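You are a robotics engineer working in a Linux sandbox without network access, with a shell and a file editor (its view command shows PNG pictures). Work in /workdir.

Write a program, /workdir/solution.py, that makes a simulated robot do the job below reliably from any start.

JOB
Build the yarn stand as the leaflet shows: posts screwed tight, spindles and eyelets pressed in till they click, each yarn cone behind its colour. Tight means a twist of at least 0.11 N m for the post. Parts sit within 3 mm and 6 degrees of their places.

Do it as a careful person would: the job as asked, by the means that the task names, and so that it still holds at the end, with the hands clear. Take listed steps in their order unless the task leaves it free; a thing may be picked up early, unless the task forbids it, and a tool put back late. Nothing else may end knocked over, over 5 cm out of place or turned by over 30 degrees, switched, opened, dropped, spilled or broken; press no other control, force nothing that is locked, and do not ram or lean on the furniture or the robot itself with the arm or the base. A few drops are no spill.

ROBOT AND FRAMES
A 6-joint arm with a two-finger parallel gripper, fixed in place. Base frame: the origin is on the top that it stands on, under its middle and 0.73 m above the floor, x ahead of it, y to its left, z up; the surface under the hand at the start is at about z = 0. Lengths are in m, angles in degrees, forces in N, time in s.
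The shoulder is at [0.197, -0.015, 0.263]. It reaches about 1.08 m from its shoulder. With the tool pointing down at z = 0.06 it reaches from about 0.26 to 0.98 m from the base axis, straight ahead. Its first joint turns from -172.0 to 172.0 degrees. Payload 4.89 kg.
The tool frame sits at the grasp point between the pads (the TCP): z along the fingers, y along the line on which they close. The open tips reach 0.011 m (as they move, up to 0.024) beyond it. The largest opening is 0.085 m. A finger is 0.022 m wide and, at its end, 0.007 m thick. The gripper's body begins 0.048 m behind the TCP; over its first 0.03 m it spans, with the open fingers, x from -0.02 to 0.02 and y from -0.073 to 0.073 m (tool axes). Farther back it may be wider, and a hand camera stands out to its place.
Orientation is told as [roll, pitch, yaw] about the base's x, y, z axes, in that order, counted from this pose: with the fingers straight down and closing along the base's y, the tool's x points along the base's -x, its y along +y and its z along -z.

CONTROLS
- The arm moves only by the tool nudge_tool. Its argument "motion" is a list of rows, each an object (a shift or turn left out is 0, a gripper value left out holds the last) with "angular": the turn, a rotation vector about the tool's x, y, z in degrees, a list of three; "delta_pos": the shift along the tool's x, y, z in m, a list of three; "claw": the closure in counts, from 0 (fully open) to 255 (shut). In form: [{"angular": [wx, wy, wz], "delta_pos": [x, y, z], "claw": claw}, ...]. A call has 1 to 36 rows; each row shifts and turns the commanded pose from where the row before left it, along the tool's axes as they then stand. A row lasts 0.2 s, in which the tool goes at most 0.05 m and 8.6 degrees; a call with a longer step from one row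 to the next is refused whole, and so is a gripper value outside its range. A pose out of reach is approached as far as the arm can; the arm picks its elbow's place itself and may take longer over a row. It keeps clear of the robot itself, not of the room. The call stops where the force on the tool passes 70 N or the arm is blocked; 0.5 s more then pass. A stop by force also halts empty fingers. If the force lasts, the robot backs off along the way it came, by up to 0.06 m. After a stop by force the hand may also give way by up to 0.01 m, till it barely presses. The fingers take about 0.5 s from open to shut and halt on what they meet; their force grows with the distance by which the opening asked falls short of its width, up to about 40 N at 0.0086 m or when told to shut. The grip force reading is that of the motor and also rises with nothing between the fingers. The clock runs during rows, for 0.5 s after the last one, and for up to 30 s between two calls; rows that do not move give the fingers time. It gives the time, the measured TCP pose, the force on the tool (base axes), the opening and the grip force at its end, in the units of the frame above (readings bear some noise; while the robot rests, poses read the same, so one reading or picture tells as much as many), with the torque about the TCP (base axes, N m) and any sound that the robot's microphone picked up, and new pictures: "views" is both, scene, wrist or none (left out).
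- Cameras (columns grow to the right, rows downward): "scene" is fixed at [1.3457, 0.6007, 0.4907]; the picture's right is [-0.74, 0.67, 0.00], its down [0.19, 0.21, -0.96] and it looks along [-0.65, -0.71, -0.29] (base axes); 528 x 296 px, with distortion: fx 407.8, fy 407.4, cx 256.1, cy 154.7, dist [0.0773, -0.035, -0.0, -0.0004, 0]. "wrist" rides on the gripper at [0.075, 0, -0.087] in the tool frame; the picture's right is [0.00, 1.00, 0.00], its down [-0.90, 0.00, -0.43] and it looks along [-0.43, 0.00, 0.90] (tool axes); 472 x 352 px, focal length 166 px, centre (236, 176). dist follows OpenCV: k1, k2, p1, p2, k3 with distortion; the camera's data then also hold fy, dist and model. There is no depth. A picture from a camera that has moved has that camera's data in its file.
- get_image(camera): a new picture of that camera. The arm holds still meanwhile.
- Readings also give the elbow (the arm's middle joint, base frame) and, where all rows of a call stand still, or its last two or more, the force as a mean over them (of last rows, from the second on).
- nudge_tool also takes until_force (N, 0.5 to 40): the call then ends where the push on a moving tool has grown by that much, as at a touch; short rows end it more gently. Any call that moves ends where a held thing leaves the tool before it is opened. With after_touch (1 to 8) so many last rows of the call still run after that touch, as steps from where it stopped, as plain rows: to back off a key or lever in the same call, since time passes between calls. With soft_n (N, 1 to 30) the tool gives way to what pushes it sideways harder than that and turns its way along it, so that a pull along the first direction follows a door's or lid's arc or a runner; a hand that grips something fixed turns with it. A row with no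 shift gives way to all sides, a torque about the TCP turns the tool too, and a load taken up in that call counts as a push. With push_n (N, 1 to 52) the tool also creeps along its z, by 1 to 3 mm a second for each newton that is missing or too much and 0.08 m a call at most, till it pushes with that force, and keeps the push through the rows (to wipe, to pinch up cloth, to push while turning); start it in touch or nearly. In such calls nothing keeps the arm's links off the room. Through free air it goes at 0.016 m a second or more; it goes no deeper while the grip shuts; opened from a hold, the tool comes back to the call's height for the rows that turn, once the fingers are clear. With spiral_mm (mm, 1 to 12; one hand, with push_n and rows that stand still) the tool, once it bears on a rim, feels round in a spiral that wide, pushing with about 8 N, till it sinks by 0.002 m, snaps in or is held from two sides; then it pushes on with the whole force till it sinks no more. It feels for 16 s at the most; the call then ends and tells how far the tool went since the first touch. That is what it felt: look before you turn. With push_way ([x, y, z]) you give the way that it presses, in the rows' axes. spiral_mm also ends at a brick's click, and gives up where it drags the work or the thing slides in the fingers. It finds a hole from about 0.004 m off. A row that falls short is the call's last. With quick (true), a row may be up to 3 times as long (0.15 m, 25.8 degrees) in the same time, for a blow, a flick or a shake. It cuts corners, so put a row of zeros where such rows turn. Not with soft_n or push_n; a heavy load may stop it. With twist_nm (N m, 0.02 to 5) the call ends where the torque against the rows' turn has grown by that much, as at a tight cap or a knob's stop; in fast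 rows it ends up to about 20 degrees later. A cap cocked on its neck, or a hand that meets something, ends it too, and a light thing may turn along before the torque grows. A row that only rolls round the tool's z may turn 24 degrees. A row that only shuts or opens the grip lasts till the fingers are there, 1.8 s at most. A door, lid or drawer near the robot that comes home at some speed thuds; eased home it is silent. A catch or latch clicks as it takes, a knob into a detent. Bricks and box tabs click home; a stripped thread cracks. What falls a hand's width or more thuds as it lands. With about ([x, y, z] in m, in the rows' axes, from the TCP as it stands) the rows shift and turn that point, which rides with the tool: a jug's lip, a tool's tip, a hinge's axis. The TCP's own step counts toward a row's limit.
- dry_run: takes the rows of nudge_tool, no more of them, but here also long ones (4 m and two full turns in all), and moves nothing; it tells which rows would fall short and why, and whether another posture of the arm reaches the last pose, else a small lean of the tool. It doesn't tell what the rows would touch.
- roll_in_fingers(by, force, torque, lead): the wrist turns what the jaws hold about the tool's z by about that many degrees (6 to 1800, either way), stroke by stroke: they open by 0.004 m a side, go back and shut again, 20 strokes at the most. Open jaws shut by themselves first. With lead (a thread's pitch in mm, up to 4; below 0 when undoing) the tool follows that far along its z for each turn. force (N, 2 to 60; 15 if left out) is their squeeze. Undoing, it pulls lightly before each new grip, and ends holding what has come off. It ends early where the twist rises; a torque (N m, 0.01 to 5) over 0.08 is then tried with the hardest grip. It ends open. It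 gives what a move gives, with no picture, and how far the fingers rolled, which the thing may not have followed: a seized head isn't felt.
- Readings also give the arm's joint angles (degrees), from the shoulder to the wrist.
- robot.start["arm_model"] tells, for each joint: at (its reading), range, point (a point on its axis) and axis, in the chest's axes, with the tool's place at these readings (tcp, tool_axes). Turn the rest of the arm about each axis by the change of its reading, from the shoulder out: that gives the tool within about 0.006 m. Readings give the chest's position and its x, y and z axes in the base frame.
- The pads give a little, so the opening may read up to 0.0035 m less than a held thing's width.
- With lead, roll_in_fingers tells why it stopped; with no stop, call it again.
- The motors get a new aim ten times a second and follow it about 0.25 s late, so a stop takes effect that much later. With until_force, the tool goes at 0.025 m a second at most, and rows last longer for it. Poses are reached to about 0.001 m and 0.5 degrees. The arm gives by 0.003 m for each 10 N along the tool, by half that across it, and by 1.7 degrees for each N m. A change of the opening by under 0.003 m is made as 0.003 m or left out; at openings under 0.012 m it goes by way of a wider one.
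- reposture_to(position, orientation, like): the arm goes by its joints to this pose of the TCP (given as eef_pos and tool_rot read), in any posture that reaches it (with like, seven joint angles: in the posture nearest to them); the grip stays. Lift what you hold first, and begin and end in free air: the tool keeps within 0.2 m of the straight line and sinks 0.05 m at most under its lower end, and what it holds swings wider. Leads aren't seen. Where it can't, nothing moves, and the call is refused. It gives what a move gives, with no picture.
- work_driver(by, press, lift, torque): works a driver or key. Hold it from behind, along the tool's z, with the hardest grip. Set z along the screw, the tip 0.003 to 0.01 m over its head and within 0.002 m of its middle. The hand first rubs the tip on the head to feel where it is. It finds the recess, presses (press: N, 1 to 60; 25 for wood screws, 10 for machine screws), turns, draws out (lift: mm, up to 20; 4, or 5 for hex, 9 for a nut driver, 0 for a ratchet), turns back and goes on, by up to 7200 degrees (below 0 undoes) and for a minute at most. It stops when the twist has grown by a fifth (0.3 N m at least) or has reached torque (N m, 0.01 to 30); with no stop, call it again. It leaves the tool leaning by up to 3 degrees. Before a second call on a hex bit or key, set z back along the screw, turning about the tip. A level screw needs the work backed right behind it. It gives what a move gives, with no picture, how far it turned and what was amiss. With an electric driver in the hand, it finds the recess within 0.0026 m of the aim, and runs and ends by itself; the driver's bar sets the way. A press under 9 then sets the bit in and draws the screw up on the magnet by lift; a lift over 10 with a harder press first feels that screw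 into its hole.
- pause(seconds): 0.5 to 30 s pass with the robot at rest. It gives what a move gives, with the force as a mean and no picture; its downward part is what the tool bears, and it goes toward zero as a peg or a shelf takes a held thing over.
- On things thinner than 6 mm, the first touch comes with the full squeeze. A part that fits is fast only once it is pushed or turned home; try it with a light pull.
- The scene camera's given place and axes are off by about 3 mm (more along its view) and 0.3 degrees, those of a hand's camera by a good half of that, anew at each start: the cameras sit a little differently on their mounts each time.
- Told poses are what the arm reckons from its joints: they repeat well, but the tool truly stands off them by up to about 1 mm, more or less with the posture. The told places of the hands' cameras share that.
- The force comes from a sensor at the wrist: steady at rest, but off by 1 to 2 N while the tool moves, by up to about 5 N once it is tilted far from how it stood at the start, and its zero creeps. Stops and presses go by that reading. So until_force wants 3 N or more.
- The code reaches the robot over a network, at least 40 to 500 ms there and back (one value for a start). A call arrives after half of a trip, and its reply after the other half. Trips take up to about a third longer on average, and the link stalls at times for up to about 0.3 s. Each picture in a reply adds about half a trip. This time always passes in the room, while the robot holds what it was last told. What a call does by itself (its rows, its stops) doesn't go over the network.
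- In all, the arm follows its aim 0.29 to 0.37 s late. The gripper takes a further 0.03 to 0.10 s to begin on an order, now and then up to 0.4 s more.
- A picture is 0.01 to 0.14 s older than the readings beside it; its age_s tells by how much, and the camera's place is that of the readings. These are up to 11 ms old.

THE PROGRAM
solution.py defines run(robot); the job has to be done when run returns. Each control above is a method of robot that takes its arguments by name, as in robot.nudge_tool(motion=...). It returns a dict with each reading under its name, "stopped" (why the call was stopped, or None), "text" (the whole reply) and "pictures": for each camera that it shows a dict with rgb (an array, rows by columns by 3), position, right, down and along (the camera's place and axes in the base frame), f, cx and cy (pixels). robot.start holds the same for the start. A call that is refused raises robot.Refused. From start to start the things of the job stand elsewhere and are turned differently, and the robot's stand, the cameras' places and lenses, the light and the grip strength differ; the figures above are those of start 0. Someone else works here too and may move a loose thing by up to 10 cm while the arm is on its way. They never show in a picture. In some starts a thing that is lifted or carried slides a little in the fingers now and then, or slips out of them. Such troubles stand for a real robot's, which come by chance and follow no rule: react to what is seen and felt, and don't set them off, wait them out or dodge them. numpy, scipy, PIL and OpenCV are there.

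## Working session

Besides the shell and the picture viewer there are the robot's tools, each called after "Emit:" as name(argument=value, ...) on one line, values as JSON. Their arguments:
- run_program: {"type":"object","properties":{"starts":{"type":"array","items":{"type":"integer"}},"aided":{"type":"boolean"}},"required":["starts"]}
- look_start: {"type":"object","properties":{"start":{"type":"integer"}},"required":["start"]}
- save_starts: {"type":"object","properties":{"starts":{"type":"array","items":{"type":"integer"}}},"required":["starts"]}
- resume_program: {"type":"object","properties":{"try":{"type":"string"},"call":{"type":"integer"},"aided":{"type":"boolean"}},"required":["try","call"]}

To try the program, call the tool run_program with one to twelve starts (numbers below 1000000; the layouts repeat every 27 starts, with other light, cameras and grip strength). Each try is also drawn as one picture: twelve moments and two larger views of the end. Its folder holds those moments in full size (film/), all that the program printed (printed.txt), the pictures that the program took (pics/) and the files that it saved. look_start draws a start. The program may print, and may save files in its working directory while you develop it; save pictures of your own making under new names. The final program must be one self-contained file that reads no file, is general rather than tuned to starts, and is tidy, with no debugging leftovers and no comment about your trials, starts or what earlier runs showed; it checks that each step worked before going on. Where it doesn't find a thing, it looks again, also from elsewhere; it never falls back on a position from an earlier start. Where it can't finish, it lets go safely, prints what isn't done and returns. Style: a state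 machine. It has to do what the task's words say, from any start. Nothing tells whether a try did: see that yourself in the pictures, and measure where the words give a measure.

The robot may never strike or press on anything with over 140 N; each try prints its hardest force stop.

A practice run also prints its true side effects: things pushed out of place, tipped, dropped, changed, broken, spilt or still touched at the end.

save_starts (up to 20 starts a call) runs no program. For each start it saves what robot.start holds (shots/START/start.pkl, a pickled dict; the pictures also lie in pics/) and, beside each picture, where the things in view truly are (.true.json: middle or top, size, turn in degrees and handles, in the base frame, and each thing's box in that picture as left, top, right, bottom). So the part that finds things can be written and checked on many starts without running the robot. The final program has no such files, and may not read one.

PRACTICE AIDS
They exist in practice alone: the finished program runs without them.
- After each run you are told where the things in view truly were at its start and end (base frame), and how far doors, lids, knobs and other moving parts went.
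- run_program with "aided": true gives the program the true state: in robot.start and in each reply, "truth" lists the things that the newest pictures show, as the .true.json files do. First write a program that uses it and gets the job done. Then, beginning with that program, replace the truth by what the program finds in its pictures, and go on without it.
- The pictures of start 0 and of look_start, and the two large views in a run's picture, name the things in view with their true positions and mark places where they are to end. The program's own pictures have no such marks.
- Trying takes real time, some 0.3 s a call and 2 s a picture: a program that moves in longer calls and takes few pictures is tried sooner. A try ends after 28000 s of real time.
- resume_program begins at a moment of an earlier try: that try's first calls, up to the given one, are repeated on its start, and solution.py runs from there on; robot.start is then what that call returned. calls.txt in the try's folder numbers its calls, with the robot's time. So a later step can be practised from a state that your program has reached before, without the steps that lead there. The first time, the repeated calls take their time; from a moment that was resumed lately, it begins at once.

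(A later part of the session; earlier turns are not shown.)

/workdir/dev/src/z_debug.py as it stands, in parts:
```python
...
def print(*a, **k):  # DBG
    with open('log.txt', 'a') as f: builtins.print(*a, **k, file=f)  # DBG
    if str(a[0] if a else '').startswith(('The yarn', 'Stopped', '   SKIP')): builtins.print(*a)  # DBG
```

View /workdir/runs/040_start134/film.png

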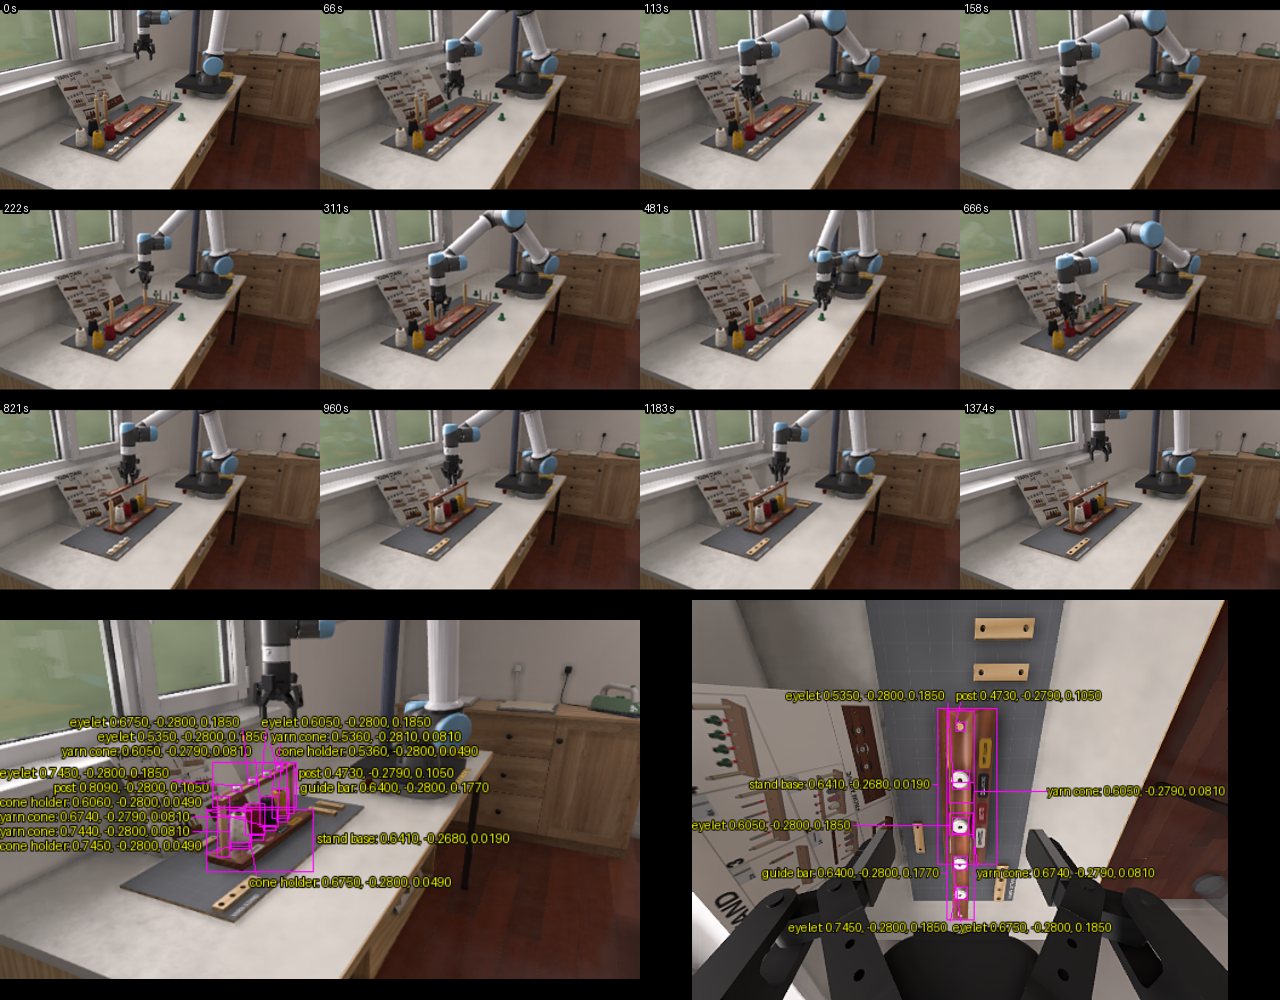

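```bash
cd /workdir && ls runs/040_start134 runs/040_start134/film && cat dev/t_cones.py && head -c 1500 runs/040_start134/calls.txt
```

```text
runs/040_start134:
calls.txt
film
film.png
pics
printed.txt
solution.py

runs/040_start134/film:
00_0s.png
01_66s.png
02_113s.png
03_158s.png
04_222s.png
05_311s.png
06_481s.png
07_666s.png
08_821s.png
09_960s.png
10_1183s.png
11_1374s.png
import sys,json
sys.path.insert(0,'/workdir/dev')
from lib import *
from PIL import Image
def measure(run):
    cam=Camera()
    def view(n,op=FULL_OPENING):
        d=json.load(open(f'runs/{run}/pics/{n:03d}_wrist.json')); d['rgb']=np.array(Image.open(f'runs/{run}/pics/{n:03d}_wrist.png').convert('RGB'))
        v=View(d,op,cam); v.n=n; return v
    nums=sorted(int(f.split('/')[-1][:3]) for f in glob.glob(f'runs/{run}/pics/*_wrist.png'))
    sv=[view(n) for n in nums[1:10]]
    found=[fit([sv[0]],BASE,p,(0.01,0.01,0,0,0,3)) for p in find_boards(sv[:1],BASE,BASE_TOP,sv[0].tool.p,0.7)]
    base,q=max(found,key=lambda f:f[1])
    base,q=calibrate(cam,sv[:6],base); base,q=calibrate(cam,sv,base)
    # the second round of cone checks: four pairs of consecutive pictures
    pairs=[n for n in nums if n+1 in nums]
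    groups=[pairs[i:i+4] for i in range(len(pairs)-3) if pairs[i+3]-pairs[i]<20]
    vs=[view(n+1) for n in groups[-1]]
    stand=Assembly([(BASE,Pose())]+[(POST,Pose((u,0,-0.009))) for u in POST_PLACES])
    b=base
    for _ in range(2):
        b,qb=fit(vs,stand,b,(0.004,0.004,0,0,0,1),[(CONE,b@Pose((u,0,0.0085))) for u in CONE_PLACES])
    out=[]
    for u in CONE_PLACES:
        seat=b@Pose((u,0,0.0085))
        others=[(CONE,b@Pose((w,0,0.0085))) for w in CONE_PLACES if w!=u]
        p,qq=fit(vs,CONE,seat,(0.003,0.003,0.0005,2,2,0),others,pivot=0.042)
        d=b.local(p(0.042*Z))-[u,0,0.0505]
        out.append('%5.1f %5.1f =%4.1f t%3.1f q%.2f |'%(*(d[:2]*1000),np.linalg.norm(d)*1000,angle(p.axis,Z),qq))
    return ' '.join([run,'base %.4f %.4f q%.2f |'%(*b.p[:2],qb)]+out)
if __name__=='__main__':
    from multiprocessing import Pool
    def safe(r):
        try: return measure(r)
        except Exception as e: return f'{r} {e!r}'
    for r in sys.argv[1:]: print(safe(r),flush=True)
1 0.2 s dry_run
2 2.9 s nudge_tool
3 3.2 s get_image
4 5.1 s dry_run
5 8.6 s nudge_tool
6 8.9 s get_image
7 9.5 s dry_run
8 11.9 s nudge_tool
9 12.2 s get_image
10 12.8 s dry_run
11 15.1 s nudge_tool
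12 15.5 s get_image
13 16.0 s dry_run
14 18.5 s nudge_tool
15 18.8 s get_image
16 19.4 s dry_run
17 21.5 s nudge_tool
18 21.8 s get_image
19 52.2 s dry_run
20 55.5 s nudge_tool
21 55.9 s get_image
22 56.4 s dry_run
23 60.5 s nudge_tool
24 60.9 s get_image
25 61.4 s dry_run
26 65.7 s nudge_tool
27 66.0 s get_image
28 67.0 s dry_run
29 67.5 s dry_run
30 71.2 s nudge_tool
31 71.5 s get_image
32 73.4 s nudge_tool
33 76.7 s nudge_tool
34 77.0 s get_image
35 78.8 s nudge_tool
36 80.1 s pause
37 81.6 s nudge_tool
38 82.4 s dry_run
39 82.9 s dry_run
40 86.0 s nudge_tool
41 86.3 s get_image
42 88.3 s nudge_tool
43 88.6 s get_image
44 90.0 s nudge_tool
45 91.1 s nudge_tool
46 92.2 s nudge_tool
47 94.4 s nudge_tool
48 100.9 s nudge_tool
49 102.2 s nudge_tool
50 106.5 s nudge_tool
51 107.9 s nudge_tool
52 109.3 s pause
53 113.5 s nudge_tool
54 115.2 s nudge_tool
55 119.5 s nudge_tool
56 120.9 s nudge_tool
57 122.2 s pause
58 126.4 s nudge_tool
59 128.1 s nudge_tool
60 132.6 s nudge_tool
61 133.9 s nudge_tool
62 135.2 s pause
63 139.4 s nudge_tool
64 141.1 s nudge_tool
65 145.4 s nudge_tool
66 146.8 s nudge_tool
67 148.1 s pause
68 149.8 s nudge_tool
69 156.0 s nudge_tool
70 157.2 s nudge_tool
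71 158.3 s nudge_tool
72 159.4 s nudge_tool
73 160.5 s nudge_tool
74 161.6 s nudge_tool
75 162.9 s n
```

```bash
cd /workdir && python dev/t_cones.py 040_start132 040_start133 040_start134 040_start158 040_start148 040_start152 040_start145 040_start139 040_start140 040_start185 040_start144 040_start138 2>&1 | cut -c1-220; awk '$2>900' runs/040_start134/calls.txt | awk '{printf "%s:%s:%s ", $1,$2,$4}' | sed 's/nudge_tool/n/g; s/dry_run/d/g; s/get_image/IMG/g; s/pause/p/g' | fold -w 200; ls runs/040_start134/pics | grep png | tail -50 | tr '\n' ' '
```

```text
040_start132 base 0.6398 -0.3300 q0.83 |  -1.8   0.7 = 2.0 t0.2 q0.79 |  -2.0  -0.0 = 2.0 t0.4 q0.81 |  -2.1  -0.8 = 2.3 t0.9 q0.80 |   0.8   0.6 = 1.1 t0.6 q0.78 |
040_start133 base 0.6411 -0.3306 q0.87 |  -0.7   0.5 = 1.0 t0.3 q0.86 |   1.2  -0.1 = 1.3 t0.4 q0.87 |   1.2  -1.0 = 1.8 t0.4 q0.85 |  -0.1  -0.8 = 1.1 t0.3 q0.83 |
040_start134 base 0.6403 -0.2788 q0.85 |  -1.4   0.2 = 1.5 t0.3 q0.84 |  -2.0   0.6 = 2.2 t0.1 q0.87 |  -0.9  -0.7 = 1.4 t0.7 q0.83 |  -0.4  -1.7 = 2.1 t0.5 q0.83 |
040_start158 base 0.4919 -0.3312 q0.82 |   0.7   0.3 = 1.1 t0.2 q0.76 |  -1.6   0.4 = 1.7 t0.2 q0.81 |  -1.2  -0.7 = 1.6 t0.1 q0.78 |  -0.6   1.1 = 1.5 t0.2 q0.79 |
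040_start148 base 0.5407 -0.3294 q0.85 |  -0.6   0.7 = 1.0 t0.4 q0.80 |  -0.6   0.5 = 1.0 t0.5 q0.87 |  -0.9   0.3 = 1.3 t0.6 q0.85 |   0.1   1.0 = 1.3 t0.6 q0.82 |
040_start152 base 0.5780 0.1146 q0.79 |  -1.8   0.2 = 1.9 t0.3 q0.74 |  -1.7   0.4 = 1.8 t0.5 q0.76 |  -2.4  -0.4 = 2.4 t0.2 q0.77 |   0.6   0.2 = 0.7 t1.0 q0.77 |
040_start145 base 0.5403 -0.3306 q0.80 |   1.3  -0.1 = 1.7 t0.3 q0.78 |   2.3   0.6 = 2.5 t0.8 q0.79 |   1.2  -0.6 = 1.4 t0.1 q0.79 |   0.6  -1.2 = 1.5 t0.4 q0.81 |
040_start139 base 0.5385 -0.4386 q0.80 |   0.3   0.7 = 1.2 t0.2 q0.76 |   0.0   1.4 = 1.5 t0.1 q0.78 |   1.5   0.2 = 1.6 t0.2 q0.76 |   1.2  -0.1 = 1.6 t0.1 q0.82 |
040_start140 base 0.6391 -0.3287 q0.81 |  -0.3   1.3 = 1.8 t0.4 q0.82 |  -1.5   0.3 = 1.8 t0.2 q0.85 |  -2.2  -0.2 = 2.3 t0.8 q0.84 |   1.2   0.7 = 1.6 t0.7 q0.81 |
040_start185 base 0.4922 -0.3292 q0.75 |   0.7  -0.3 = 1.3 t0.2 q0.72 |   0.9  -1.4 = 1.8 t0.1 q0.75 |   0.1  -0.3 = 0.4 t0.7 q0.74 |  -1.7  -1.2 = 2.1 t0.6 q0.77 |
040_start144 base 0.5401 -0.2788 q0.83 |  -0.2   0.3 = 1.0 t0.0 q0.80 |   1.1   0.3 = 1.4 t0.3 q0.82 |   1.9  -0.9 = 2.2 t0.2 q0.81 |  -0.4  -0.5 = 0.9 t0.6 q0.84 |
040_start138 base 0.6406 -0.3288 q0.82 |  -0.4   1.4 = 1.9 t0.3 q0.82 |  -1.2   0.7 = 1.7 t0.3 q0.83 |  -1.3   0.6 = 1.5 t0.9 q0.81 |   0.7   0.7 = 1.1 t0.6 q0.81 |
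551:900.3:n 552:902.0:n 553:903.5:n 554:904.8:n 555:905.1:IMG 556:906.5:n 557:907.6:n 558:908.8:n 559:911.7:n 560:913.2:n 561:914.5:n 562:915.8:n 563:917.1:n 564:918.4:n 565:920.0:n 566:921.5:n 567:92
1.9:IMG 568:922.7:d 569:923.2:d 570:927.4:n 571:927.7:IMG 572:929.5:n 573:931.0:n 574:931.3:IMG 575:933.4:n 576:934.7:p 577:936.2:n 578:936.9:d 579:937.3:d 580:941.2:n 581:941.5:IMG 582:943.6:n 583:94
4.0:IMG 584:945.4:n 585:946.5:n 586:947.6:n 587:949.7:n 588:951.3:n 589:952.8:n 590:954.1:n 591:954.6:IMG 592:956.0:n 593:957.1:n 594:958.2:n 595:960.2:n 596:961.9:n 597:963.4:n 598:964.5:n 599:964.8:
IMG 600:966.2:n 601:967.3:n 602:968.5:n 603:970.2:n 604:971.8:n 605:973.3:n 606:974.4:n 607:974.8:IMG 608:976.2:n 609:977.5:n 610:978.6:n 611:980.6:n 612:982.4:n 613:983.9:n 614:985.0:n 615:985.4:IMG 
616:986.8:n 617:987.9:n 618:989.0:n 619:991.0:n 620:992.7:n 621:994.3:n 622:995.4:n 623:995.7:IMG 624:997.1:n 625:998.2:n 626:999.3:n 627:1001.3:n 628:1002.9:n 629:1004.4:n 630:1005.6:n 631:1005.9:IMG
 632:1007.4:n 633:1008.5:n 634:1009.6:n 635:1011.5:n 636:1013.8:n 637:1015.3:n 638:1016.6:n 639:1017.7:n 640:1019.5:n 641:1021.0:n 642:1021.2:IMG 643:1022.1:d 644:1022.6:d 645:1027.2:n 646:1027.5:IMG 
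647:1029.4:n 648:1030.9:n 649:1031.2:IMG 650:1032.8:n 651:1034.1:p 652:1035.7:n 653:1036.2:d 654:1036.7:d 655:1041.0:n 656:1041.3:IMG 657:1043.4:n 658:1043.8:IMG 659:1045.2:n 660:1046.3:n 661:1047.3:n
 662:1049.3:n 663:1050.9:n 664:1052.5:n 665:1053.8:n 666:1054.1:IMG 667:1055.5:n 668:1056.6:n 669:1057.7:n 670:1059.5:n 671:1061.0:n 672:1062.5:n 673:1063.6:n 674:1064.0:IMG 675:1065.3:n 676:1066.5:n 
677:1067.6:n 678:1069.3:n 679:1071.3:n 680:1072.8:n 681:1074.0:n 682:1074.3:IMG 683:1075.7:n 684:1076.8:n 685:1077.9:n 686:1079.9:n 687:1081.7:n 688:1083.2:n 689:1084.3:n 690:1084.7:IMG 691:1086.1:n 6
92:1087.3:n 693:1088.4:n 694:1090.3:n 695:1092.0:n 696:1093.5:n 697:1094.6:n 698:1095.0:IMG 699:1096.4:n 700:1097.5:n 701:1098.6:n 702:1100.5:n 703:1102.1:n 704:1103.6:n 705:1104.7:n 706:1105.0:IMG 70
7:1106.4:n 708:1107.6:n 709:1108.7:n 710:1110.7:n 711:1112.5:n 712:1114.0:n 713:1115.1:n 714:1115.3:IMG 715:1116.8:n 716:1117.9:n 717:1119.0:n 718:1120.7:n 719:1122.3:n 720:1123.9:n 721:1125.0:n 722:1
125.4:IMG 723:1126.8:n 724:1127.9:n 725:1129.0:n 726:1130.8:n 727:1132.4:n 728:1133.9:n 729:1135.1:n 730:1135.4:IMG 731:1136.8:n 732:1137.9:n 733:1139.0:n 734:1140.8:n 735:1142.4:n 736:1143.9:n 737:11
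45.0:n 738:1145.3:IMG 739:1146.8:n 740:1147.9:n 741:1149.0:n 742:1150.8:n 743:1152.7:n 744:1154.2:n 745:1155.3:n 746:1155.6:IMG 747:1157.0:n 748:1158.1:n 749:1159.2:n 750:1161.0:n 751:1162.5:n 752:116
4.0:n 753:1165.1:n 754:1165.5:IMG 755:1166.9:n 756:1168.0:n 757:1169.1:n 758:1171.0:n 759:1172.8:n 760:1174.3:n 761:1175.4:n 762:1175.7:IMG 763:1177.1:n 764:1178.3:n 765:1179.4:n 766:1181.0:n 767:1182
.6:n 768:1184.1:n 769:1185.2:n 770:1185.6:IMG 771:1187.0:n 772:1188.1:n 773:1189.2:n 774:1190.8:n 775:1192.4:n 776:1193.9:n 777:1195.0:n 778:1195.3:IMG 779:1196.7:n 780:1197.8:n 781:1199.0:n 782:1200.
6:n 783:1202.3:n 784:1203.8:n 785:1204.9:n 786:1205.2:IMG 787:1206.5:n 788:1207.6:n 789:1208.7:n 790:1210.6:n 791:1212.2:n 792:1213.7:n 793:1214.8:n 794:1215.1:IMG 795:1216.5:n 796:1217.6:n 797:1218.7
:n 798:1220.5:n 799:1222.1:n 800:1223.6:n 801:1224.7:n 802:1225.1:IMG 803:1226.5:n 804:1227.6:n 805:1228.8:n 806:1230.5:n 807:1232.1:n 808:1233.7:n 809:1234.8:n 810:1235.2:IMG 811:1236.5:n 812:1237.6:
n 813:1238.7:n 814:1240.6:n 815:1242.2:n 816:1243.7:n 817:1244.8:n 818:1245.1:IMG 819:1246.6:n 820:1247.7:n 821:1248.8:n 822:1250.6:n 823:1252.1:n 824:1253.6:n 825:1254.8:n 826:1255.1:IMG 827:1256.5:n
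 828:1257.6:n 829:1258.7:n 830:1260.5:n 831:1262.1:n 832:1263.6:n 833:1264.7:n 834:1265.0:IMG 835:1266.3:n 836:1267.4:n 837:1268.6:n 838:1270.3:n 839:1271.9:n 840:1273.4:n 841:1274.5:n 842:1274.8:IMG 
843:1276.2:n 844:1277.4:n 845:1278.4:n 846:1280.3:n 847:1281.8:n 848:1283.3:n 849:1284.4:n 850:1284.7:IMG 851:1286.1:n 852:1287.2:n 853:1288.4:n 854:1290.2:n 855:1291.9:n 856:1293.4:n 857:1294.5:n 858
:1294.8:IMG 859:1296.3:n 860:1297.4:n 861:1298.5:n 862:1300.3:n 863:1301.8:n 864:1303.3:n 865:1305.0:n 866:1305.6:d 867:1310.5:n 868:1310.8:IMG 869:1312.3:n 870:1315.5:n 871:1316.8:n 872:1318.3:n 873:
1318.7:d 874:1323.2:n 875:1323.5:IMG 876:1324.2:d 877:1326.5:n 878:1326.8:IMG 879:1327.4:d 880:1329.9:n 881:1330.2:IMG 882:1331.4:d 883:1331.9:d 884:1337.2:n 885:1337.6:IMG 886:1339.5:n 887:1341.0:n 8
88:1341.3:IMG 889:1342.8:n 890:1344.1:p 891:1345.6:n 892:1346.2:d 893:1346.7:d 894:1351.0:n 895:1351.3:IMG 896:1353.5:n 897:1353.8:IMG 898:1355.2:n 899:1356.3:n 900:1357.4:n 901:1360.0:n 902:1361.5:n 
903:1362.8:n 904:1364.1:n 905:1365.4:n 906:1366.7:n 907:1368.0:n 908:1369.8:n 909:1371.3:n 910:1371.7:IMG 911:1372.3:d 912:1373.8:n 913:1374.1:IMG 623_wrist.png 626_wrist.png 633_wrist.png 635_wrist.png 643_wrist.png 652_wrist.png 660_wrist.png 668_wrist.png 676_wrist.png 684_wrist.png 696_wrist.png 700_wrist.png 703_wrist.png 710_wrist.png 712_wrist.png 720_wrist.png 728_wrist.png 737_wrist.png 745_wrist.png 753_wrist.png 761_wrist.png 769_wrist.png 778_wrist.png 786_wrist.png 794_wrist.png 802_wrist.png 810_wrist.png 818_wrist.png 827_wrist.png 835_wrist.png 843_wrist.png 851_wrist.png 859_wrist.png 867_wrist.png 875_wrist.png 884_wrist.png 892_wrist.png 900_wrist.png 908_wrist.png 916_wrist.png 926_wrist.png 934_wrist.png 937_wrist.png 940_wrist.png 944_wrist.png 947_wrist.png 954_wrist.png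 956_wrist.png 969_wrist.png 972_wrist.png 
```

```bash
cd /workdir && cat > dev/t_end40.py <<'E'
import sys,glob
from PIL import Image, ImageDraw
runs=sys.argv[2:]
W,H=430,330
im=Image.new('RGB',(W*4,H*((len(runs)+3)//4)))
for i,r in enumerate(runs):
    f=sorted(glob.glob(f'runs/{r}/film/*.png'))[-1]
    a=Image.open(f).convert('RGB')
    print(r,f,a.size)
    a=a.resize((W,int(a.size[1]*W/a.size[0])),Image.LANCZOS)
    im.paste(a,((i%4)*W,(i//4)*H)); ImageDraw.Draw(im).text(((i%4)*W+4,(i//4)*H+4),r,fill=(255,255,0))
im.save(sys.argv[1])
E
python dev/t_end40.py dev/end40.png 040_start132 040_start133 040_start134 040_start158 040_start148 040_start152 040_start145 040_start139 040_start140 040_start185 040_start144 040_start138
```

```text
040_start132 runs/040_start132/film/11_1009s.png (640, 400)
040_start133 runs/040_start133/film/11_919s.png (640, 400)
040_start134 runs/040_start134/film/11_1374s.png (640, 400)
040_start158 runs/040_start158/film/11_1153s.png (640, 400)
040_start148 runs/040_start148/film/11_1015s.png (640, 400)
040_start152 runs/040_start152/film/11_1280s.png (640, 400)
040_start145 runs/040_start145/film/11_987s.png (640, 400)
040_start139 runs/040_start139/film/11_975s.png (640, 400)
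040_start140 runs/040_start140/film/11_1047s.png (640, 400)
040_start185 runs/040_start185/film/11_998s.png (640, 400)
040_start144 runs/040_start144/film/11_956s.png (640, 400)
040_start138 runs/040_start138/film/11_1055s.png (640, 400)
```

View /workdir/dev/end40.png

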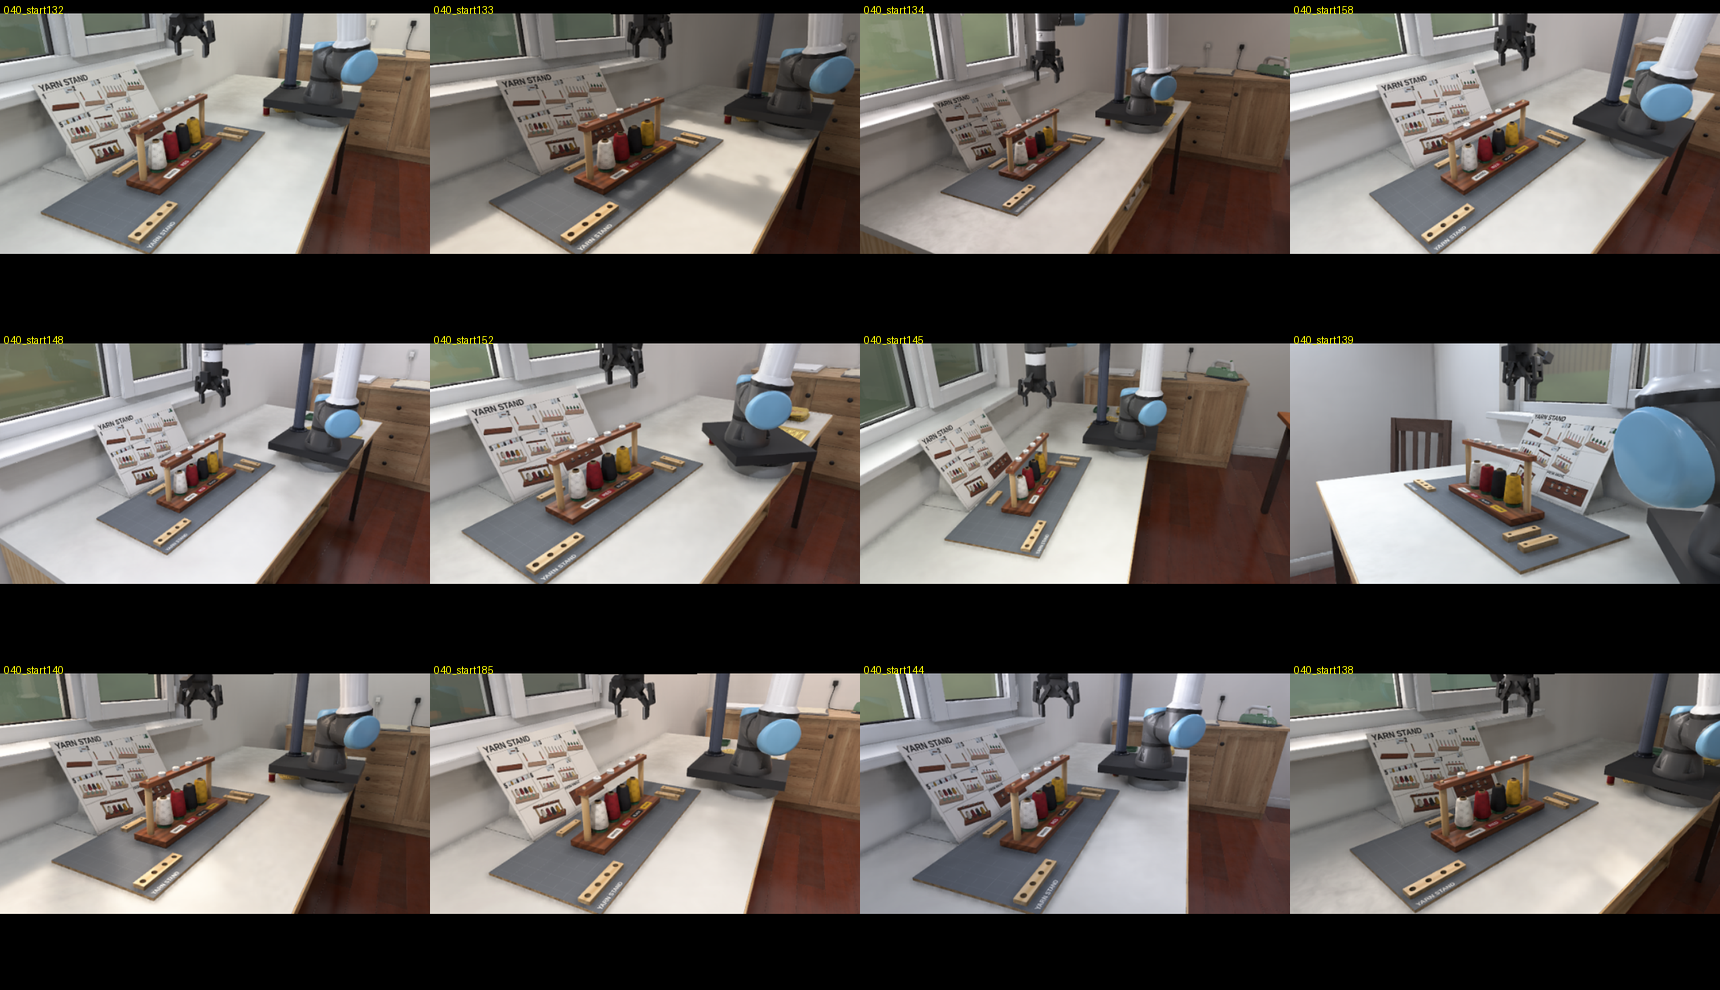

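```bash
cd /workdir && cat dev/src/h_job.py | grep -v "# DBG" | sed -n 1,700p
```

```text
# ---------------------------------------------------------------- the job

ATTEMPTS = 14               # for each step
TIGHT = 0.16                # N m; safely over the 0.11 that a post needs
HARDEST_PRESS = 52
CLICKING = (SPINDLE, EYELET)
# Where to try for a hole, from its measured middle.
PROBES = [np.zeros(3)] * 2 + [turn(Z, start + a) @ (radius * X)
                              for radius, start in ((0.0011, 0), (0.0019, 30), (0.0022, 0), (0.0032, 30))
                              for a in (0, 180, 60, 240, 120, 300)]


class State(Enum):
    SURVEY = auto()
    NEXT_STEP = auto()
    FIND = auto()
    SHOVE = auto()
    TAKE = auto()
    SET_DOWN = auto()
    LAY_OUT = auto()
    TURN_OVER = auto()
    CARRY = auto()
    INSERT = auto()
    SCREW = auto()
    PRESS = auto()
    LOWER = auto()
    CHECK = auto()
    TAMP = auto()
    RETRY = auto()
    FINISH = auto()
    DONE = auto()


AFTER_ERROR = {State.SURVEY: State.FINISH, State.RETRY: State.FINISH, State.FINISH: State.DONE}


class Trouble(Exception):
    """A step went wrong, and has to be begun again."""


@dataclass(eq=False)
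class Step:
    shape: object
    place: float                # along the base
    colour: str = ''
    attempts: int = 0
    fastened: bool = False      # its click was heard, or its twist was felt
    tamps: int = 0              # how often it was pressed with the fingertips
    thing: Thing = None         # the part, once it has been seen at its place

    def __str__(self):
        where = f'{self.place * 1000:+.0f} mm from the middle of the base'
        return f'{self.colour} {self.shape.name} at {where}'.strip()

    @property
    def seat(self):
        return Pose((self.place, 0, HANDLING[self.shape].seat))


class Job:
    def __init__(self, robot):
        self.arm = Arm(robot)
        self.bench = Bench(self.arm)
        self.steps = None           # what is left to do
        self.thing = None           # the part that the first of them is about
        self.grasp = None           # how it is taken
        self.push = None            # or else how it is shoved
        self.grip = None            # its pose in the tool's frame while it is held, as last measured
        self.first_grip = None      # the same as it was taken, or after it last slid
        self.held_opening = 0
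        self.spin = Pose()          # its turn about its own axis at its seat
        self.lost = None            # where it was when it got lost
        self.trouble, self.trouble_in, self.doubts = '', None, []

    def run(self):
        state = State.SURVEY
        while state is not State.DONE:
            try:
                state = getattr(self, state.name.lower())()
            except Trouble as trouble:
                print(f'Beginning again on the {self.step}: {trouble}.')
                self.trouble, self.trouble_in = str(trouble), state
                state = State.RETRY
            except (self.arm.robot.Refused, ValueError, IndexError, cv2.error) as error:
                self.trouble = f'a move or a measurement failed ({error})'
                state = AFTER_ERROR.get(state, State.RETRY)

    @property
    def step(self):
        return self.steps[0]

    @property
    def how(self):
        return HANDLING[self.step.shape]

    # -------------------------------------------------- finding and taking a part

    def survey(self):
        if not any(self.bench.survey() for _ in range(3)):
            self.trouble = 'the base and its colour labels were not found'
            return State.FINISH
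        outer_first = sorted(CONE_PLACES, key=lambda u: -abs(u))
        self.steps = [Step(POST, u) for u in POST_PLACES]
        self.steps += [Step(shape, u) for shape in (SPINDLE, HOLDER) for u in outer_first]
        # The cones come up twice: they are looked over before the bar shuts them in.
        self.steps += 2 * [Step(CONE, u, colour) for u, colour in zip(CONE_PLACES, self.bench.labels)]
        self.steps += [Step(BAR, 0)] + [Step(EYELET, u) for u in CONE_PLACES]
        return State.NEXT_STEP

    def next_step(self):
        if not self.steps:
            return State.FINISH
        self.thing, self.step.thing = self.step.thing, None
        if self.thing is None:
            return State.FIND
        self.thing.pose, self.thing.built_in = self.bench.pose_of(self.thing), False
        self.bench.look_at(self.thing.middle, 0.17)
        return State.CHECK

    def find(self):
        """Picks a part for this step and measures it from close above."""
        step, lost, self.lost = self.step, self.lost is not None, None
        for thing in self.bench.prospects(step.shape, step.colour, self.thing, lost):
            if self.hemmed_in(thing):
                if self.postpone():
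                    return State.NEXT_STEP
                self.thing, self.push = thing, plan_shove(thing, self.bench.obstacles(thing), self.arm.roll)
                if self.push:
                    return State.SHOVE
            if self.close_in(thing):
                self.thing = thing
                return State.TAKE
        if self.postpone():
            return State.NEXT_STEP
        step.attempts += 3
        raise Trouble(f'no {step.colour or "loose"} {step.shape.name} was found within reach')

    def hemmed_in(self, thing):
        """Tells whether a part that is in no rack lacks room for the hand, or is too far off."""
        if thing.quality < LIKELY or self.bench.is_racked(thing):
            return False
        if thing.misses > 1 or not self.choose_grasp(thing, 0.025):
            return True
        room = room_for(self.grasp.pose, Load(self.grasp.opening), self.bench.obstacles(thing))
        return room < (0.004 if thing.shape is EYELET else 0.001)

    def postpone(self):
        """Puts a cone off till after the other loose ones, which may be in its way. Tells whether it could."""
        others = {step for step in self.steps if step.shape is CONE and step.thing is None} - {self.step}
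        if self.step.shape is not CONE or not others or self.step.attempts > 3:
            return False
        self.step.attempts += 1
        self.steps.insert(max(map(self.steps.index, others)), self.steps.pop(0))
        return True

    def shove(self):
        """Pushes a part that can't be taken where it is into the open, to be found anew."""
        arm, (_, tool, shift) = self.arm, self.push
        back = -0.04 * tool.axis
        if self.bench.travel(tool.shifted(back), Load(0), 0):
            if arm.feel(-back, 5) and distance_between(arm.pose, tool) > 0.005:
                self.bench.barred.append(tool)
            else:
                arm.feel(shift, 6)
            arm.move(within_reach(arm.aim.shifted(back - 0.004 * unit(shift))), stride=0.015)
        self.lost = self.thing.middle
        raise Trouble(f'the {self.thing.shape.name} is hemmed in')

    def hover(self, thing, gap):
        """The pose on the way into the grasp with the fingertips that far from the part."""
        grasp = self.grasp
        return within_reach(backed_off(grasp.pose, grasp.opening, thing.shape, grasp.part, gap))

    def choose_grasp(self, thing, gap):
        """Plans how to take a part. Tells whether there is a way that the arm can follow."""
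        obstacles = self.bench.obstacles(thing)
        for _ in range(10):
            grasp = plan_grasp(thing, obstacles, self.arm.roll)
            if grasp is None:
                break
            self.grasp = grasp
            if self.bench.can_travel(self.hover(thing, gap), grasp.pose, Load(grasp.opening)):
                return True
            obstacles.barred.append(grasp.pose)
        return False

    def close_in(self, thing):
        """Brings the open hand over a part, following it if it has moved. Tells whether it is there."""
        arm, bench = self.arm, self.bench
        gap = 0.2 if thing.shape is BAR else 0.025
        for _ in range(7):
            if not self.choose_grasp(thing, gap):
                return False
            if not bench.travel(self.hover(thing, gap), Load(self.grasp.opening), self.grasp.opening):
                continue
            view, before = arm.look(), thing.pose
            if not bench.refit(thing, view):
                if not bench.look_again(thing, view):
                    bench.things.remove(thing)
                    return False
            elif gap < 0.1 and np.linalg.norm(thing.pose.p - before.p) < 0.006 \
                    and angle(thing.pose.axis, before.axis) < 8:
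                self.follow_part(thing)
                return True
            else:
                gap = 0.025
        return False

    def follow_part(self, thing):
        """Keeps the grasp as it is, at the part's newly measured pose."""
        old, new = self.grasp.part, thing.pose
        if thing.shape is BAR:
            new = min((new @ spin for spin in spins(BAR)), key=lambda pose: angle(pose.R[:, 0], old.R[:, 0]))
        else:
            new = Pose(new.p, swing(old.axis, new.axis) @ old.R)
        self.grasp.part = thing.pose = new

    def seize(self):
        """Puts the fingers round the part and closes them."""
        arm, bench, thing, grasp = self.arm, self.bench, self.thing, self.grasp
        if not arm.move(self.hover(thing, 0.006), stride=0.005, until_force=7) \
                or arm.feel(grasp.pose.p - arm.aim.p, 7):
            clear = arm.pose.shifted((tip_reach(grasp.width) - tip_reach(grasp.opening) + 0.001) * Z)
            if np.linalg.norm(clear.p - grasp.pose.p) > np.clip(0.16 * thing.shape.height, 0.0035, 0.006):
                bench.barred.append(arm.pose)
                thing.misses += 1
                raise Trouble('the fingers met something on their way down')
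            arm.move(clear)
        for _ in range(2):
            if bench.refit(thing, arm.look()):
                self.follow_part(thing)
            miss = (arm.pose.p - grasp.pose.p) * [1, 1, 0]
            if np.linalg.norm(miss) < 0.0012:
                break
            arm.move(arm.aim.shifted(-miss), until_force=7)
        arm.grip(max(grasp.width - self.how.squeeze, 0))
        arm.rest()
        if has_fallen(thing.pose) and arm.opening > self.how.squeeze:
            arm.grip(arm.opening - self.how.squeeze - 0.001)
            arm.rest()
        if abs(arm.opening - grasp.width) > max(0.0045, 0.17 * grasp.width):
            arm.grip(grasp.opening)
            arm.move(self.hover(thing, 0.025), stride=0.015)
            self.lost = thing.middle
            raise Trouble(f'the fingers did not close on the {thing.shape.name}')
        self.grip = self.first_grip = centred(arm.pose.inverse() @ thing.pose, grasp.pinch)
        self.held_opening = arm.opening

    def take(self):
        """Takes the part and lifts it a little."""
        arm, thing = self.arm, self.thing
        self.seize()
        lowest = thing.pose(thing.shape.skin)[:, 2].min()
        lift = max([np.clip(RACK_TOP + 0.008 - lowest, 0.016, 0.022)]
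                   + [tip[2] + 0.01 - lowest for tip in self.bench.tips_in(thing)])
        arm.move(arm.aim.shifted(lift * Z), stride=0.008)
        self.require_hold()
        if thing.shape is BAR and self.step.attempts < ATTEMPTS - 4 and self.bench.is_upturned(thing):
            return State.LAY_OUT
        if has_fallen(thing.pose) and (self.how.standing or not self.grasp.can_stand):
            return State.SET_DOWN
        return State.CARRY

    # -------------------------------------------------- bringing it to its place

    def require_hold(self):
        if self.arm.lost_hold or self.arm.opening < self.held_opening - 0.0035:
            self.thing.pose, self.grip = self.arm.pose @ self.grip, None
            self.lost = self.thing.middle
            raise Trouble(f'the {self.thing.shape.name} slipped out of the fingers')

    def load(self):
        return Load(self.arm.opening, self.thing.shape, self.grip)

    def bring(self, goal):
        """Travels to the goal with the part in the hand. Tells whether it got there."""
        arrived = self.bench.travel(within_reach(goal), self.load(), but=[self.thing])
        self.require_hold()
        return arrived

    def measure_grip(self):
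        """Measures the part in the fingers. Gives the picture."""
        self.require_hold()
        arm, thing, view = self.arm, self.thing, self.arm.look()
        grip, quality, moved = fit_in_hand([view], thing.shape, self.first_grip, self.grasp.pinch)
        if moved and self.bring(arm.aim.shifted(0.035 * Z)):
            # The background can mislead the fit. From higher up, the part looks the same against another one.
            second = arm.look()
            second.told = view.told
            grip, quality, moved = fit_in_hand([view, second], thing.shape, self.first_grip, self.grasp.pinch)
        if quality > 0.3:
            self.grip = grip
        if quality > PLAUSIBLE and moved:
            self.first_grip = grip
        thing.pose = arm.pose @ self.grip
        return view

    def put_down(self, pose):
        """Sets the held part down at a pose and lets go of it."""
        if self.bring((pose @ self.grip.inverse()).shifted(0.022 * Z)):
            self.measure_grip()
            self.arm.move((pose @ self.grip.inverse()).shifted(0.016 * Z), until_force=4)
            self.arm.feel(-0.024 * Z, 4, stride=0.002)
            self.require_hold()
            self.let_go()

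    def set_down(self):
        """Stands a fallen part up on a free spot, or lays it down first, to take it anew."""
        bench, thing = self.bench, self.thing
        obstacles = bench.obstacles(thing)
        for _ in range(6):
            pose = plan_setting_down(thing, self.grip, self.grasp.opening, obstacles, self.arm.roll)
            if pose is None:
                break
            tool = pose @ self.grip.inverse()
            if bench.can_travel(tool.shifted(0.022 * Z), tool, self.load(), [thing]):
                self.put_down(pose)
            if self.grip is None:
                if not bench.examine(thing):
                    self.lost = thing.middle
                    raise Trouble(f'the {thing.shape.name} did not stay where it was put')
                self.step.attempts += 1
                return State.FIND
            obstacles.barred.append(tool)
        raise Trouble(f'there is no room to stand the {thing.shape.name} up')

    def lay_out(self):
        """Lays the bar that is face down on the bare table, where it can be turned over."""
        bench, bar = self.bench, self.thing
        obstacles = bench.obstacles(bar)
        for _ in range(4):
            plan = plan_laying_out(self.grip, self.grasp.opening, obstacles, self.arm.roll)
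            if plan is None:
                break
            held, pose = plan
            if self.arm.can_follow([pose @ tool for tool in RAISING + LAYING]):
                self.put_down(held)
            if self.grip is None:
                self.grasp = Grasp(pose, RAISING[0], self.how.width, self.how.width + 0.02)
< truncated lines 342-351 >
...art(bar)
        grasp.part = on_table(grasp.part)
        if not self.bench.travel(self.hover(bar, 0.025), Load(grasp.opening), grasp.opening):
            raise Trouble('the end of the guide bar is out of reach')
        self.seize()
        grasp.part = on_table(arm.aim @ grasp.tool.inverse())
        arm.follow([grasp.part @ tool for tool in RAISING[1:]])
        self.require_hold()
        arm.feel(-0.012 * Z, 4, stride=0.002)
        frame = grasp.part.shifted((arm.aim.p - grasp.part(RAISING[-1].p)) * Z)
        for first in range(0, len(LAYING), 3):
            arm.follow([frame @ tool for tool in LAYING[first:first + 3]])
            self.require_hold()
            frame = frame.shifted(GIVE * max(arm.force[2] - 6, 0) * Z)
        arm.feel(-0.045 * Z, 5, stride=0.003)
        self.grip = arm.pose.inverse() @ grasp.part
        self.let_go()
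        bar.shades = ()
        self.step.attempts += 1
        return State.FIND

    def look_while_holding(self):
        """Measures the part in the fingers and the place that it goes to, in one picture."""
        bench, view = self.bench, self.measure_grip()
        bench.refit_base([view])
        if self.step.shape is EYELET:
            bench.refit_built_in(bench.bar(), view)

    def seat(self):
        """Where the part of this step belongs."""
        seat = self.bench.base @ self.step.seat
        if self.step.shape is EYELET:
            holes = self.bench.pose_of(self.bench.bar())([(u, 0, -EYELET_PIN) for u in CONE_PLACES])
            return Pose(min(holes, key=lambda hole: np.linalg.norm(hole - seat.p)), seat.R)
        return seat

    def tool_for(self, height, offset=0):
        """The tool's pose with the held part that high over its seat."""
        return (self.seat() @ self.spin @ self.grip.inverse()).shifted(height * Z + offset)

    def height(self):
        """How high the held part is over its seat."""
        return self.arm.pose(self.grip.p)[2] - self.seat().p[2]

    def obstacles_at_seat(self):
        """The obstacles other than this step's part and those that it sits on."""
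        return self.bench.obstacles(self.thing, *(
            t for t in self.bench.things
            if t.built_in and t.shape is not BAR and abs(t.pose.p[0] - self.step.place) < 0.01))

    def carry(self):
        """Brings the part over its seat, turned so that the hand has room there."""
        thing, refused = self.thing, []
        for _ in range(10):
            obstacles = self.obstacles_at_seat()
            obstacles.barred += refused
            spin = plan_placing(self.seat(), thing.shape, self.grip, self.grasp.opening, obstacles,
                                self.arm.roll)
            if spin is None:
                break
            self.spin = spin
            planned = self.tool_for(0)
            over = self.tool_for(max(self.how.entry + 0.035, 0.1))
            if not self.bench.can_travel(within_reach(over), planned, self.load(), [thing]):
                refused.append(planned)
            elif self.bring(over):
                self.look_while_holding()
                if distance_between(self.tool_for(0), planned) < 0.008:
                    return State.INSERT
        raise Trouble(f'the {thing.shape.name} could not be brought to its place')

    def line_up(self, offset):
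        """Comes down to just over the rim, steering the part's foot by the measured pose."""
        arm, entry = self.arm, self.how.entry
        trim = np.zeros(3)
        for gap in (0.008, 0.0055, 0.0035):
            arm.move(self.tool_for(entry + gap, offset + trim), stride=0.01)
            self.require_hold()
            miss = (self.seat().p + offset - arm.pose(self.grip.p)) * [1, 1, 0]
            trim += np.clip(0.8 * miss, -0.001, 0.001)

    def insert(self):
        """Sets the part into its hole or onto its pin, trying round about if it lands on the rim."""
        arm, how = self.arm, self.how
        arm.clicked = False
        for offset in PROBES:
            for _ in range(3):
                arm.move(self.tool_for(how.entry + 0.012), stride=0.02)
                before = self.tool_for(0)
                self.look_while_holding()
                if distance_between(self.tool_for(0), before) < 0.003:
                    break
            self.line_up(offset)
            for force in (4, 7):
                if self.height() > how.inside:
                    arm.feel(-(self.height() - how.inside + 0.007) * Z, force, stride=0.0015)
                    self.require_hold()
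            if self.height() < how.inside:
                shape = self.step.shape
                return State.SCREW if shape is POST else State.PRESS if shape in CLICKING else State.LOWER
            arm.move(arm.aim.shifted(0.006 * Z), stride=0.003)
        raise Trouble(f'the {self.thing.shape.name} does not go in')

    # -------------------------------------------------- fastening it

    def turn_post(self, degrees, rate, **options):
        """Turns the held post clockwise about its own axis, by rate degrees a row."""
        arm, count = self.arm, int(degrees / rate) + 1
        axis = Pose(arm.aim(self.grip.p) if rate < 8.6 else arm.aim.p)
        about = -Z if rate < 8.6 else arm.aim.axis
        poses = [axis @ Pose(R=turn(about, degrees * i / count)) @ axis.inverse() @ arm.aim
                 for i in range(1, count + 1)]
        before = arm.roll
        if arm.follow(poses, **options) and 'push_n' in options:
            arm.aim = arm.aim.shifted((arm.pose.p[2] - arm.aim.p[2] - GIVE * options['push_n']) * Z)
        return arm.roll - before

    def regrip_post(self, foot):
        """Opens, turns the hand upright and back as far as it goes, and takes the post again."""
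        arm, how = self.arm, self.how
        self.grip = Pose((0, 0, how.tips + tip_reach(how.width)), DOWN)
        self.grasp = Grasp(Pose(foot), self.grip.inverse(), how.width, how.width + 0.02)
        centre = pointing(foot + self.grip.p[2] * Z, yaw_of(arm.aim))
        arm.grip(how.width + 0.012)
        poses = between(arm.aim, arm.aim.shifted(max(centre.p[2] - arm.aim.p[2], 0) * Z))
        poses += between(poses[-1], centre)
        back = ROLL_LIMIT - 3 + posture(centre)[1]
        count = int(back / 23) + 1
        poses += [centre @ Pose(R=turn(Z, -back * i / count)) for i in range(1, count + 1)]
        arm.follow(poses)
        arm.grip(0)
        arm.rest()
        self.held_opening = how.width
        self.require_hold()

    def screw(self):
        """Turns the post in, fast at first and slowly towards the end, till it resists enough."""
        arm, turned = self.arm, 0
        foot = self.seat().p if self.grip is None else arm.pose(self.grip.p)

        def foot_now():
            return np.r_[foot[:2], self.seat().p[2] + max(0.0037 - turned / 360 * 0.001, 0)]

        if self.grip is None or angle(arm.aim.axis, -Z) > 15:
            self.regrip_post(foot_now())
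        while turned < 2400 and not self.step.fastened:
            if ROLL_LIMIT - arm.roll < 60:
                self.regrip_post(foot_now())
            room = ROLL_LIMIT - 3 - arm.roll
            rate = 8 if turned == 0 else 22 if turned + 60 < 1280 else 6
            turned += max(self.turn_post(min(room, 35 * rate, 1280 - turned if rate == 22 else room), rate,
                                         push_n=4, twist_nm=0.1 if rate < 7 else 0.14), 10)
            self.require_hold()
            if arm.stopped:
                if ROLL_LIMIT - arm.roll < 45:
                    self.regrip_post(foot_now())
                self.step.fastened = self.tighten()
        return State.CHECK

    def tighten(self):
        """Turns on in small steps, reading the twist at rest. Tells whether the post is tight."""
        twists = []
        for _ in range(20):
            self.turn_post(2, 2.5)
            twists.append(self.arm.torque[2])
            if len(twists) >= 3 and (np.median(twists[-3:]) > TIGHT or min(twists[-2:]) > 1.3 * TIGHT):
                return True
            if len(twists) >= 6 and max(twists[-3:]) < 0.06:
                break
        return False

    def push_home(self, hardest):
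        """Pushes down harder and harder till something clicks or that force is reached; eases off."""
        arm = self.arm
        start, rest = arm.aim, arm.force[2]
        for depth in np.arange(0.004, 0.028, 0.0025):
            if arm.clicked or arm.stopped and depth > 0.005 or arm.force[2] - rest > hardest - 6:
                break
            arm.move(start.shifted(-depth * Z), stride=0.002)
        arm.move(arm.aim.shifted(max(arm.force[2] - rest - 2, 0) * GIVE * Z), stride=0.004)

    def press(self):
        """Presses the held part in till it clicks."""
        if angle(self.arm.aim.axis, -Z) < 37:
            self.push_home(HARDEST_PRESS)
        self.step.fastened = self.arm.clicked
        return State.CHECK

    def lower(self):
        """Slides the part down its spindle or tenons till it sits."""
        arm = self.arm
        for force in (6, 9, 12, 12):
            if self.height() > 0.012:
                arm.feel(-(self.height() - 0.004) * Z, force)
                self.require_hold()
            if self.height() <= 0.012:
                arm.feel(-(self.height() + 0.003) * Z, force, stride=0.002)
                self.require_hold()
            if self.height() < 0.002:
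                break
        return State.CHECK

    def reach_top(self, opening):
        """Brings the fingertips just over the top of the part at its seat, or raises Trouble."""
        thing, tool = self.thing, None
        top = np.r_[self.seat().p[:2], thing.pose(thing.shape.skin)[:, 2].max()]
        for _ in range(3):
            tool = plan_touching(top, opening, self.obstacles_at_seat(), self.arm.roll)
            over = tool.shifted(max(top[2] + 0.012, self.seat().p[2] + self.how.entry + 0.012) * Z - top[2] * Z)
            if self.bench.travel(over, Load(opening), opening):
                return
        raise Trouble(f'the top of the {thing.shape.name} is out of reach')

    def tamp(self):
        """Presses a part that is not yet home with the fingertips."""
        arm, step = self.arm, self.step
        self.reach_top(0.015 if step.shape is HOLDER else 0)
        over, arm.clicked = arm.aim, False
        arm.feel(-0.1 * Z, 5, stride=0.004)
        self.push_home(HARDEST_PRESS if step.shape in CLICKING else 16)
        arm.move(over.shifted(0.02 * Z), stride=0.02)
        step.fastened |= arm.clicked
        step.tamps += 1
        arm.grip(0.05)
        return State.CHECK

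    # -------------------------------------------------- checking, and what to do about trouble

    def let_go(self):
        """Opens the fingers and draws them back, clear of the part."""
        arm, thing, opening = self.arm, self.thing, self.grasp.opening
        thing.pose, self.grip = arm.pose @ self.grip, None
        arm.grip(opening)
        arm.move(within_reach(backed_off(arm.aim, opening, thing.shape, thing.pose, 0.025)), stride=0.015)

    def leave_part(self):
        """Lowers what the hand may still hold onto whatever is below, and lets go."""
        if self.grip is not None:
            self.arm.feel(-self.load().lowest(self.arm.aim) * Z, 4)
            self.let_go()

    def check(self):
        """Lets go, and sees whether the part sits where it belongs; from all sides if it may be loose."""
        arm, bench, thing, step = self.arm, self.bench, self.thing, self.step
        if self.grip is not None:
            self.let_go()
        loose = step.shape in CLICKING + (POST,) and not step.fastened
        least = 0.25 if step.shape in CLICKING and step.fastened else 0.36
        views = [arm.look()]
        for bearing in (None, 0, 180):
            if bearing is not None:
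                heading = np.degrees(np.arctan2(bench.base.R[1, 1], bench.base.R[0, 1]))
                views.append(bench.look_at(thing.middle, 0.17, heading + bearing))
            bench.refit_base(views[-1:])
            seat = self.seat() @ self.spin
            pose, quality = fit_on_seat(views, thing.shape, seat, self.how.entry, bench.parts(thing))
            home = quality > least and np.linalg.norm(pose.p - seat.p) < 0.0028
            if home and not loose:
                break
        if quality < least:
            self.lost = thing.middle
            step.fastened, step.tamps = False, 0
            raise Trouble(f'the {thing.shape.name} is not at its place')
        if home and (not loose or step.tamps > 1):
            if loose:
                self.doubts.append(f'No click was heard from the {step}.')
            thing.pose, thing.built_in, step.thing = bench.base.inverse() @ seat, True, thing
            self.steps.pop(0)
            return State.NEXT_STEP
        thing.pose, self.trouble = pose, f'the {thing.shape.name} does not go home'
        step.attempts += 1
        if step.attempts >= ATTEMPTS:
            return State.FINISH
        if step.shape is not POST:
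            return State.TAMP
        step.fastened = False
        self.reach_top(0.04)
        return State.SCREW

    def retry(self):
        """Frees the hand after some trouble, and begins the step again."""
        arm, step, thing = self.arm, self.step, self.thing
        step.attempts += 1
        if self.grip is not None:
            arm.move(arm.aim.shifted(0.012 * Z), stride=0.004)
            for _ in range(3):
                if self.grip is not None:
                    self.put_down(self.grasp.part)
            self.leave_part()
        elif self.lost is None and thing in self.bench.things:
            arm.grip(self.grasp.opening)
            arm.move(within_reach(arm.aim.shifted(-0.04 * arm.aim.axis)), stride=0.015)
        if step.attempts >= ATTEMPTS:
            return State.FINISH
        if self.lost is not None:
            if 'slipped' in self.trouble and np.linalg.norm((self.lost - self.seat().p)[:2]) < 0.015:
                self.lost = None
                arm.grip(self.grasp.opening)
                arm.move(within_reach(backed_off(arm.aim, arm.opening, thing.shape, thing.pose, 0.025)))
                return State.CHECK
            self.bench.things.remove(thing)
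        if self.trouble_in in (State.CARRY, State.INSERT, State.CHECK):
            self.bench.find_stand_again()
        return State.FIND

    def finish(self):
        """Tells how far the job got, and moves the hand clear."""
        if self.steps == []:
            print('The yarn stand is built.')
        else:
            print(f'Stopped, because {self.trouble}. Not done:')
            for step in dict.fromkeys(s for s in self.steps if s.thing is None) if self.steps else ['everything']:
                print(f'  {step}')
        for doubt in self.doubts:
            print(doubt)
        self.leave_part()
        self.bench.look_from(pointing(self.arm.aim.p * [1, 1, 0] + 0.33 * Z, yaw_of(self.arm.aim)))
        return State.DONE


def run(robot):
    Job(robot).run()
```

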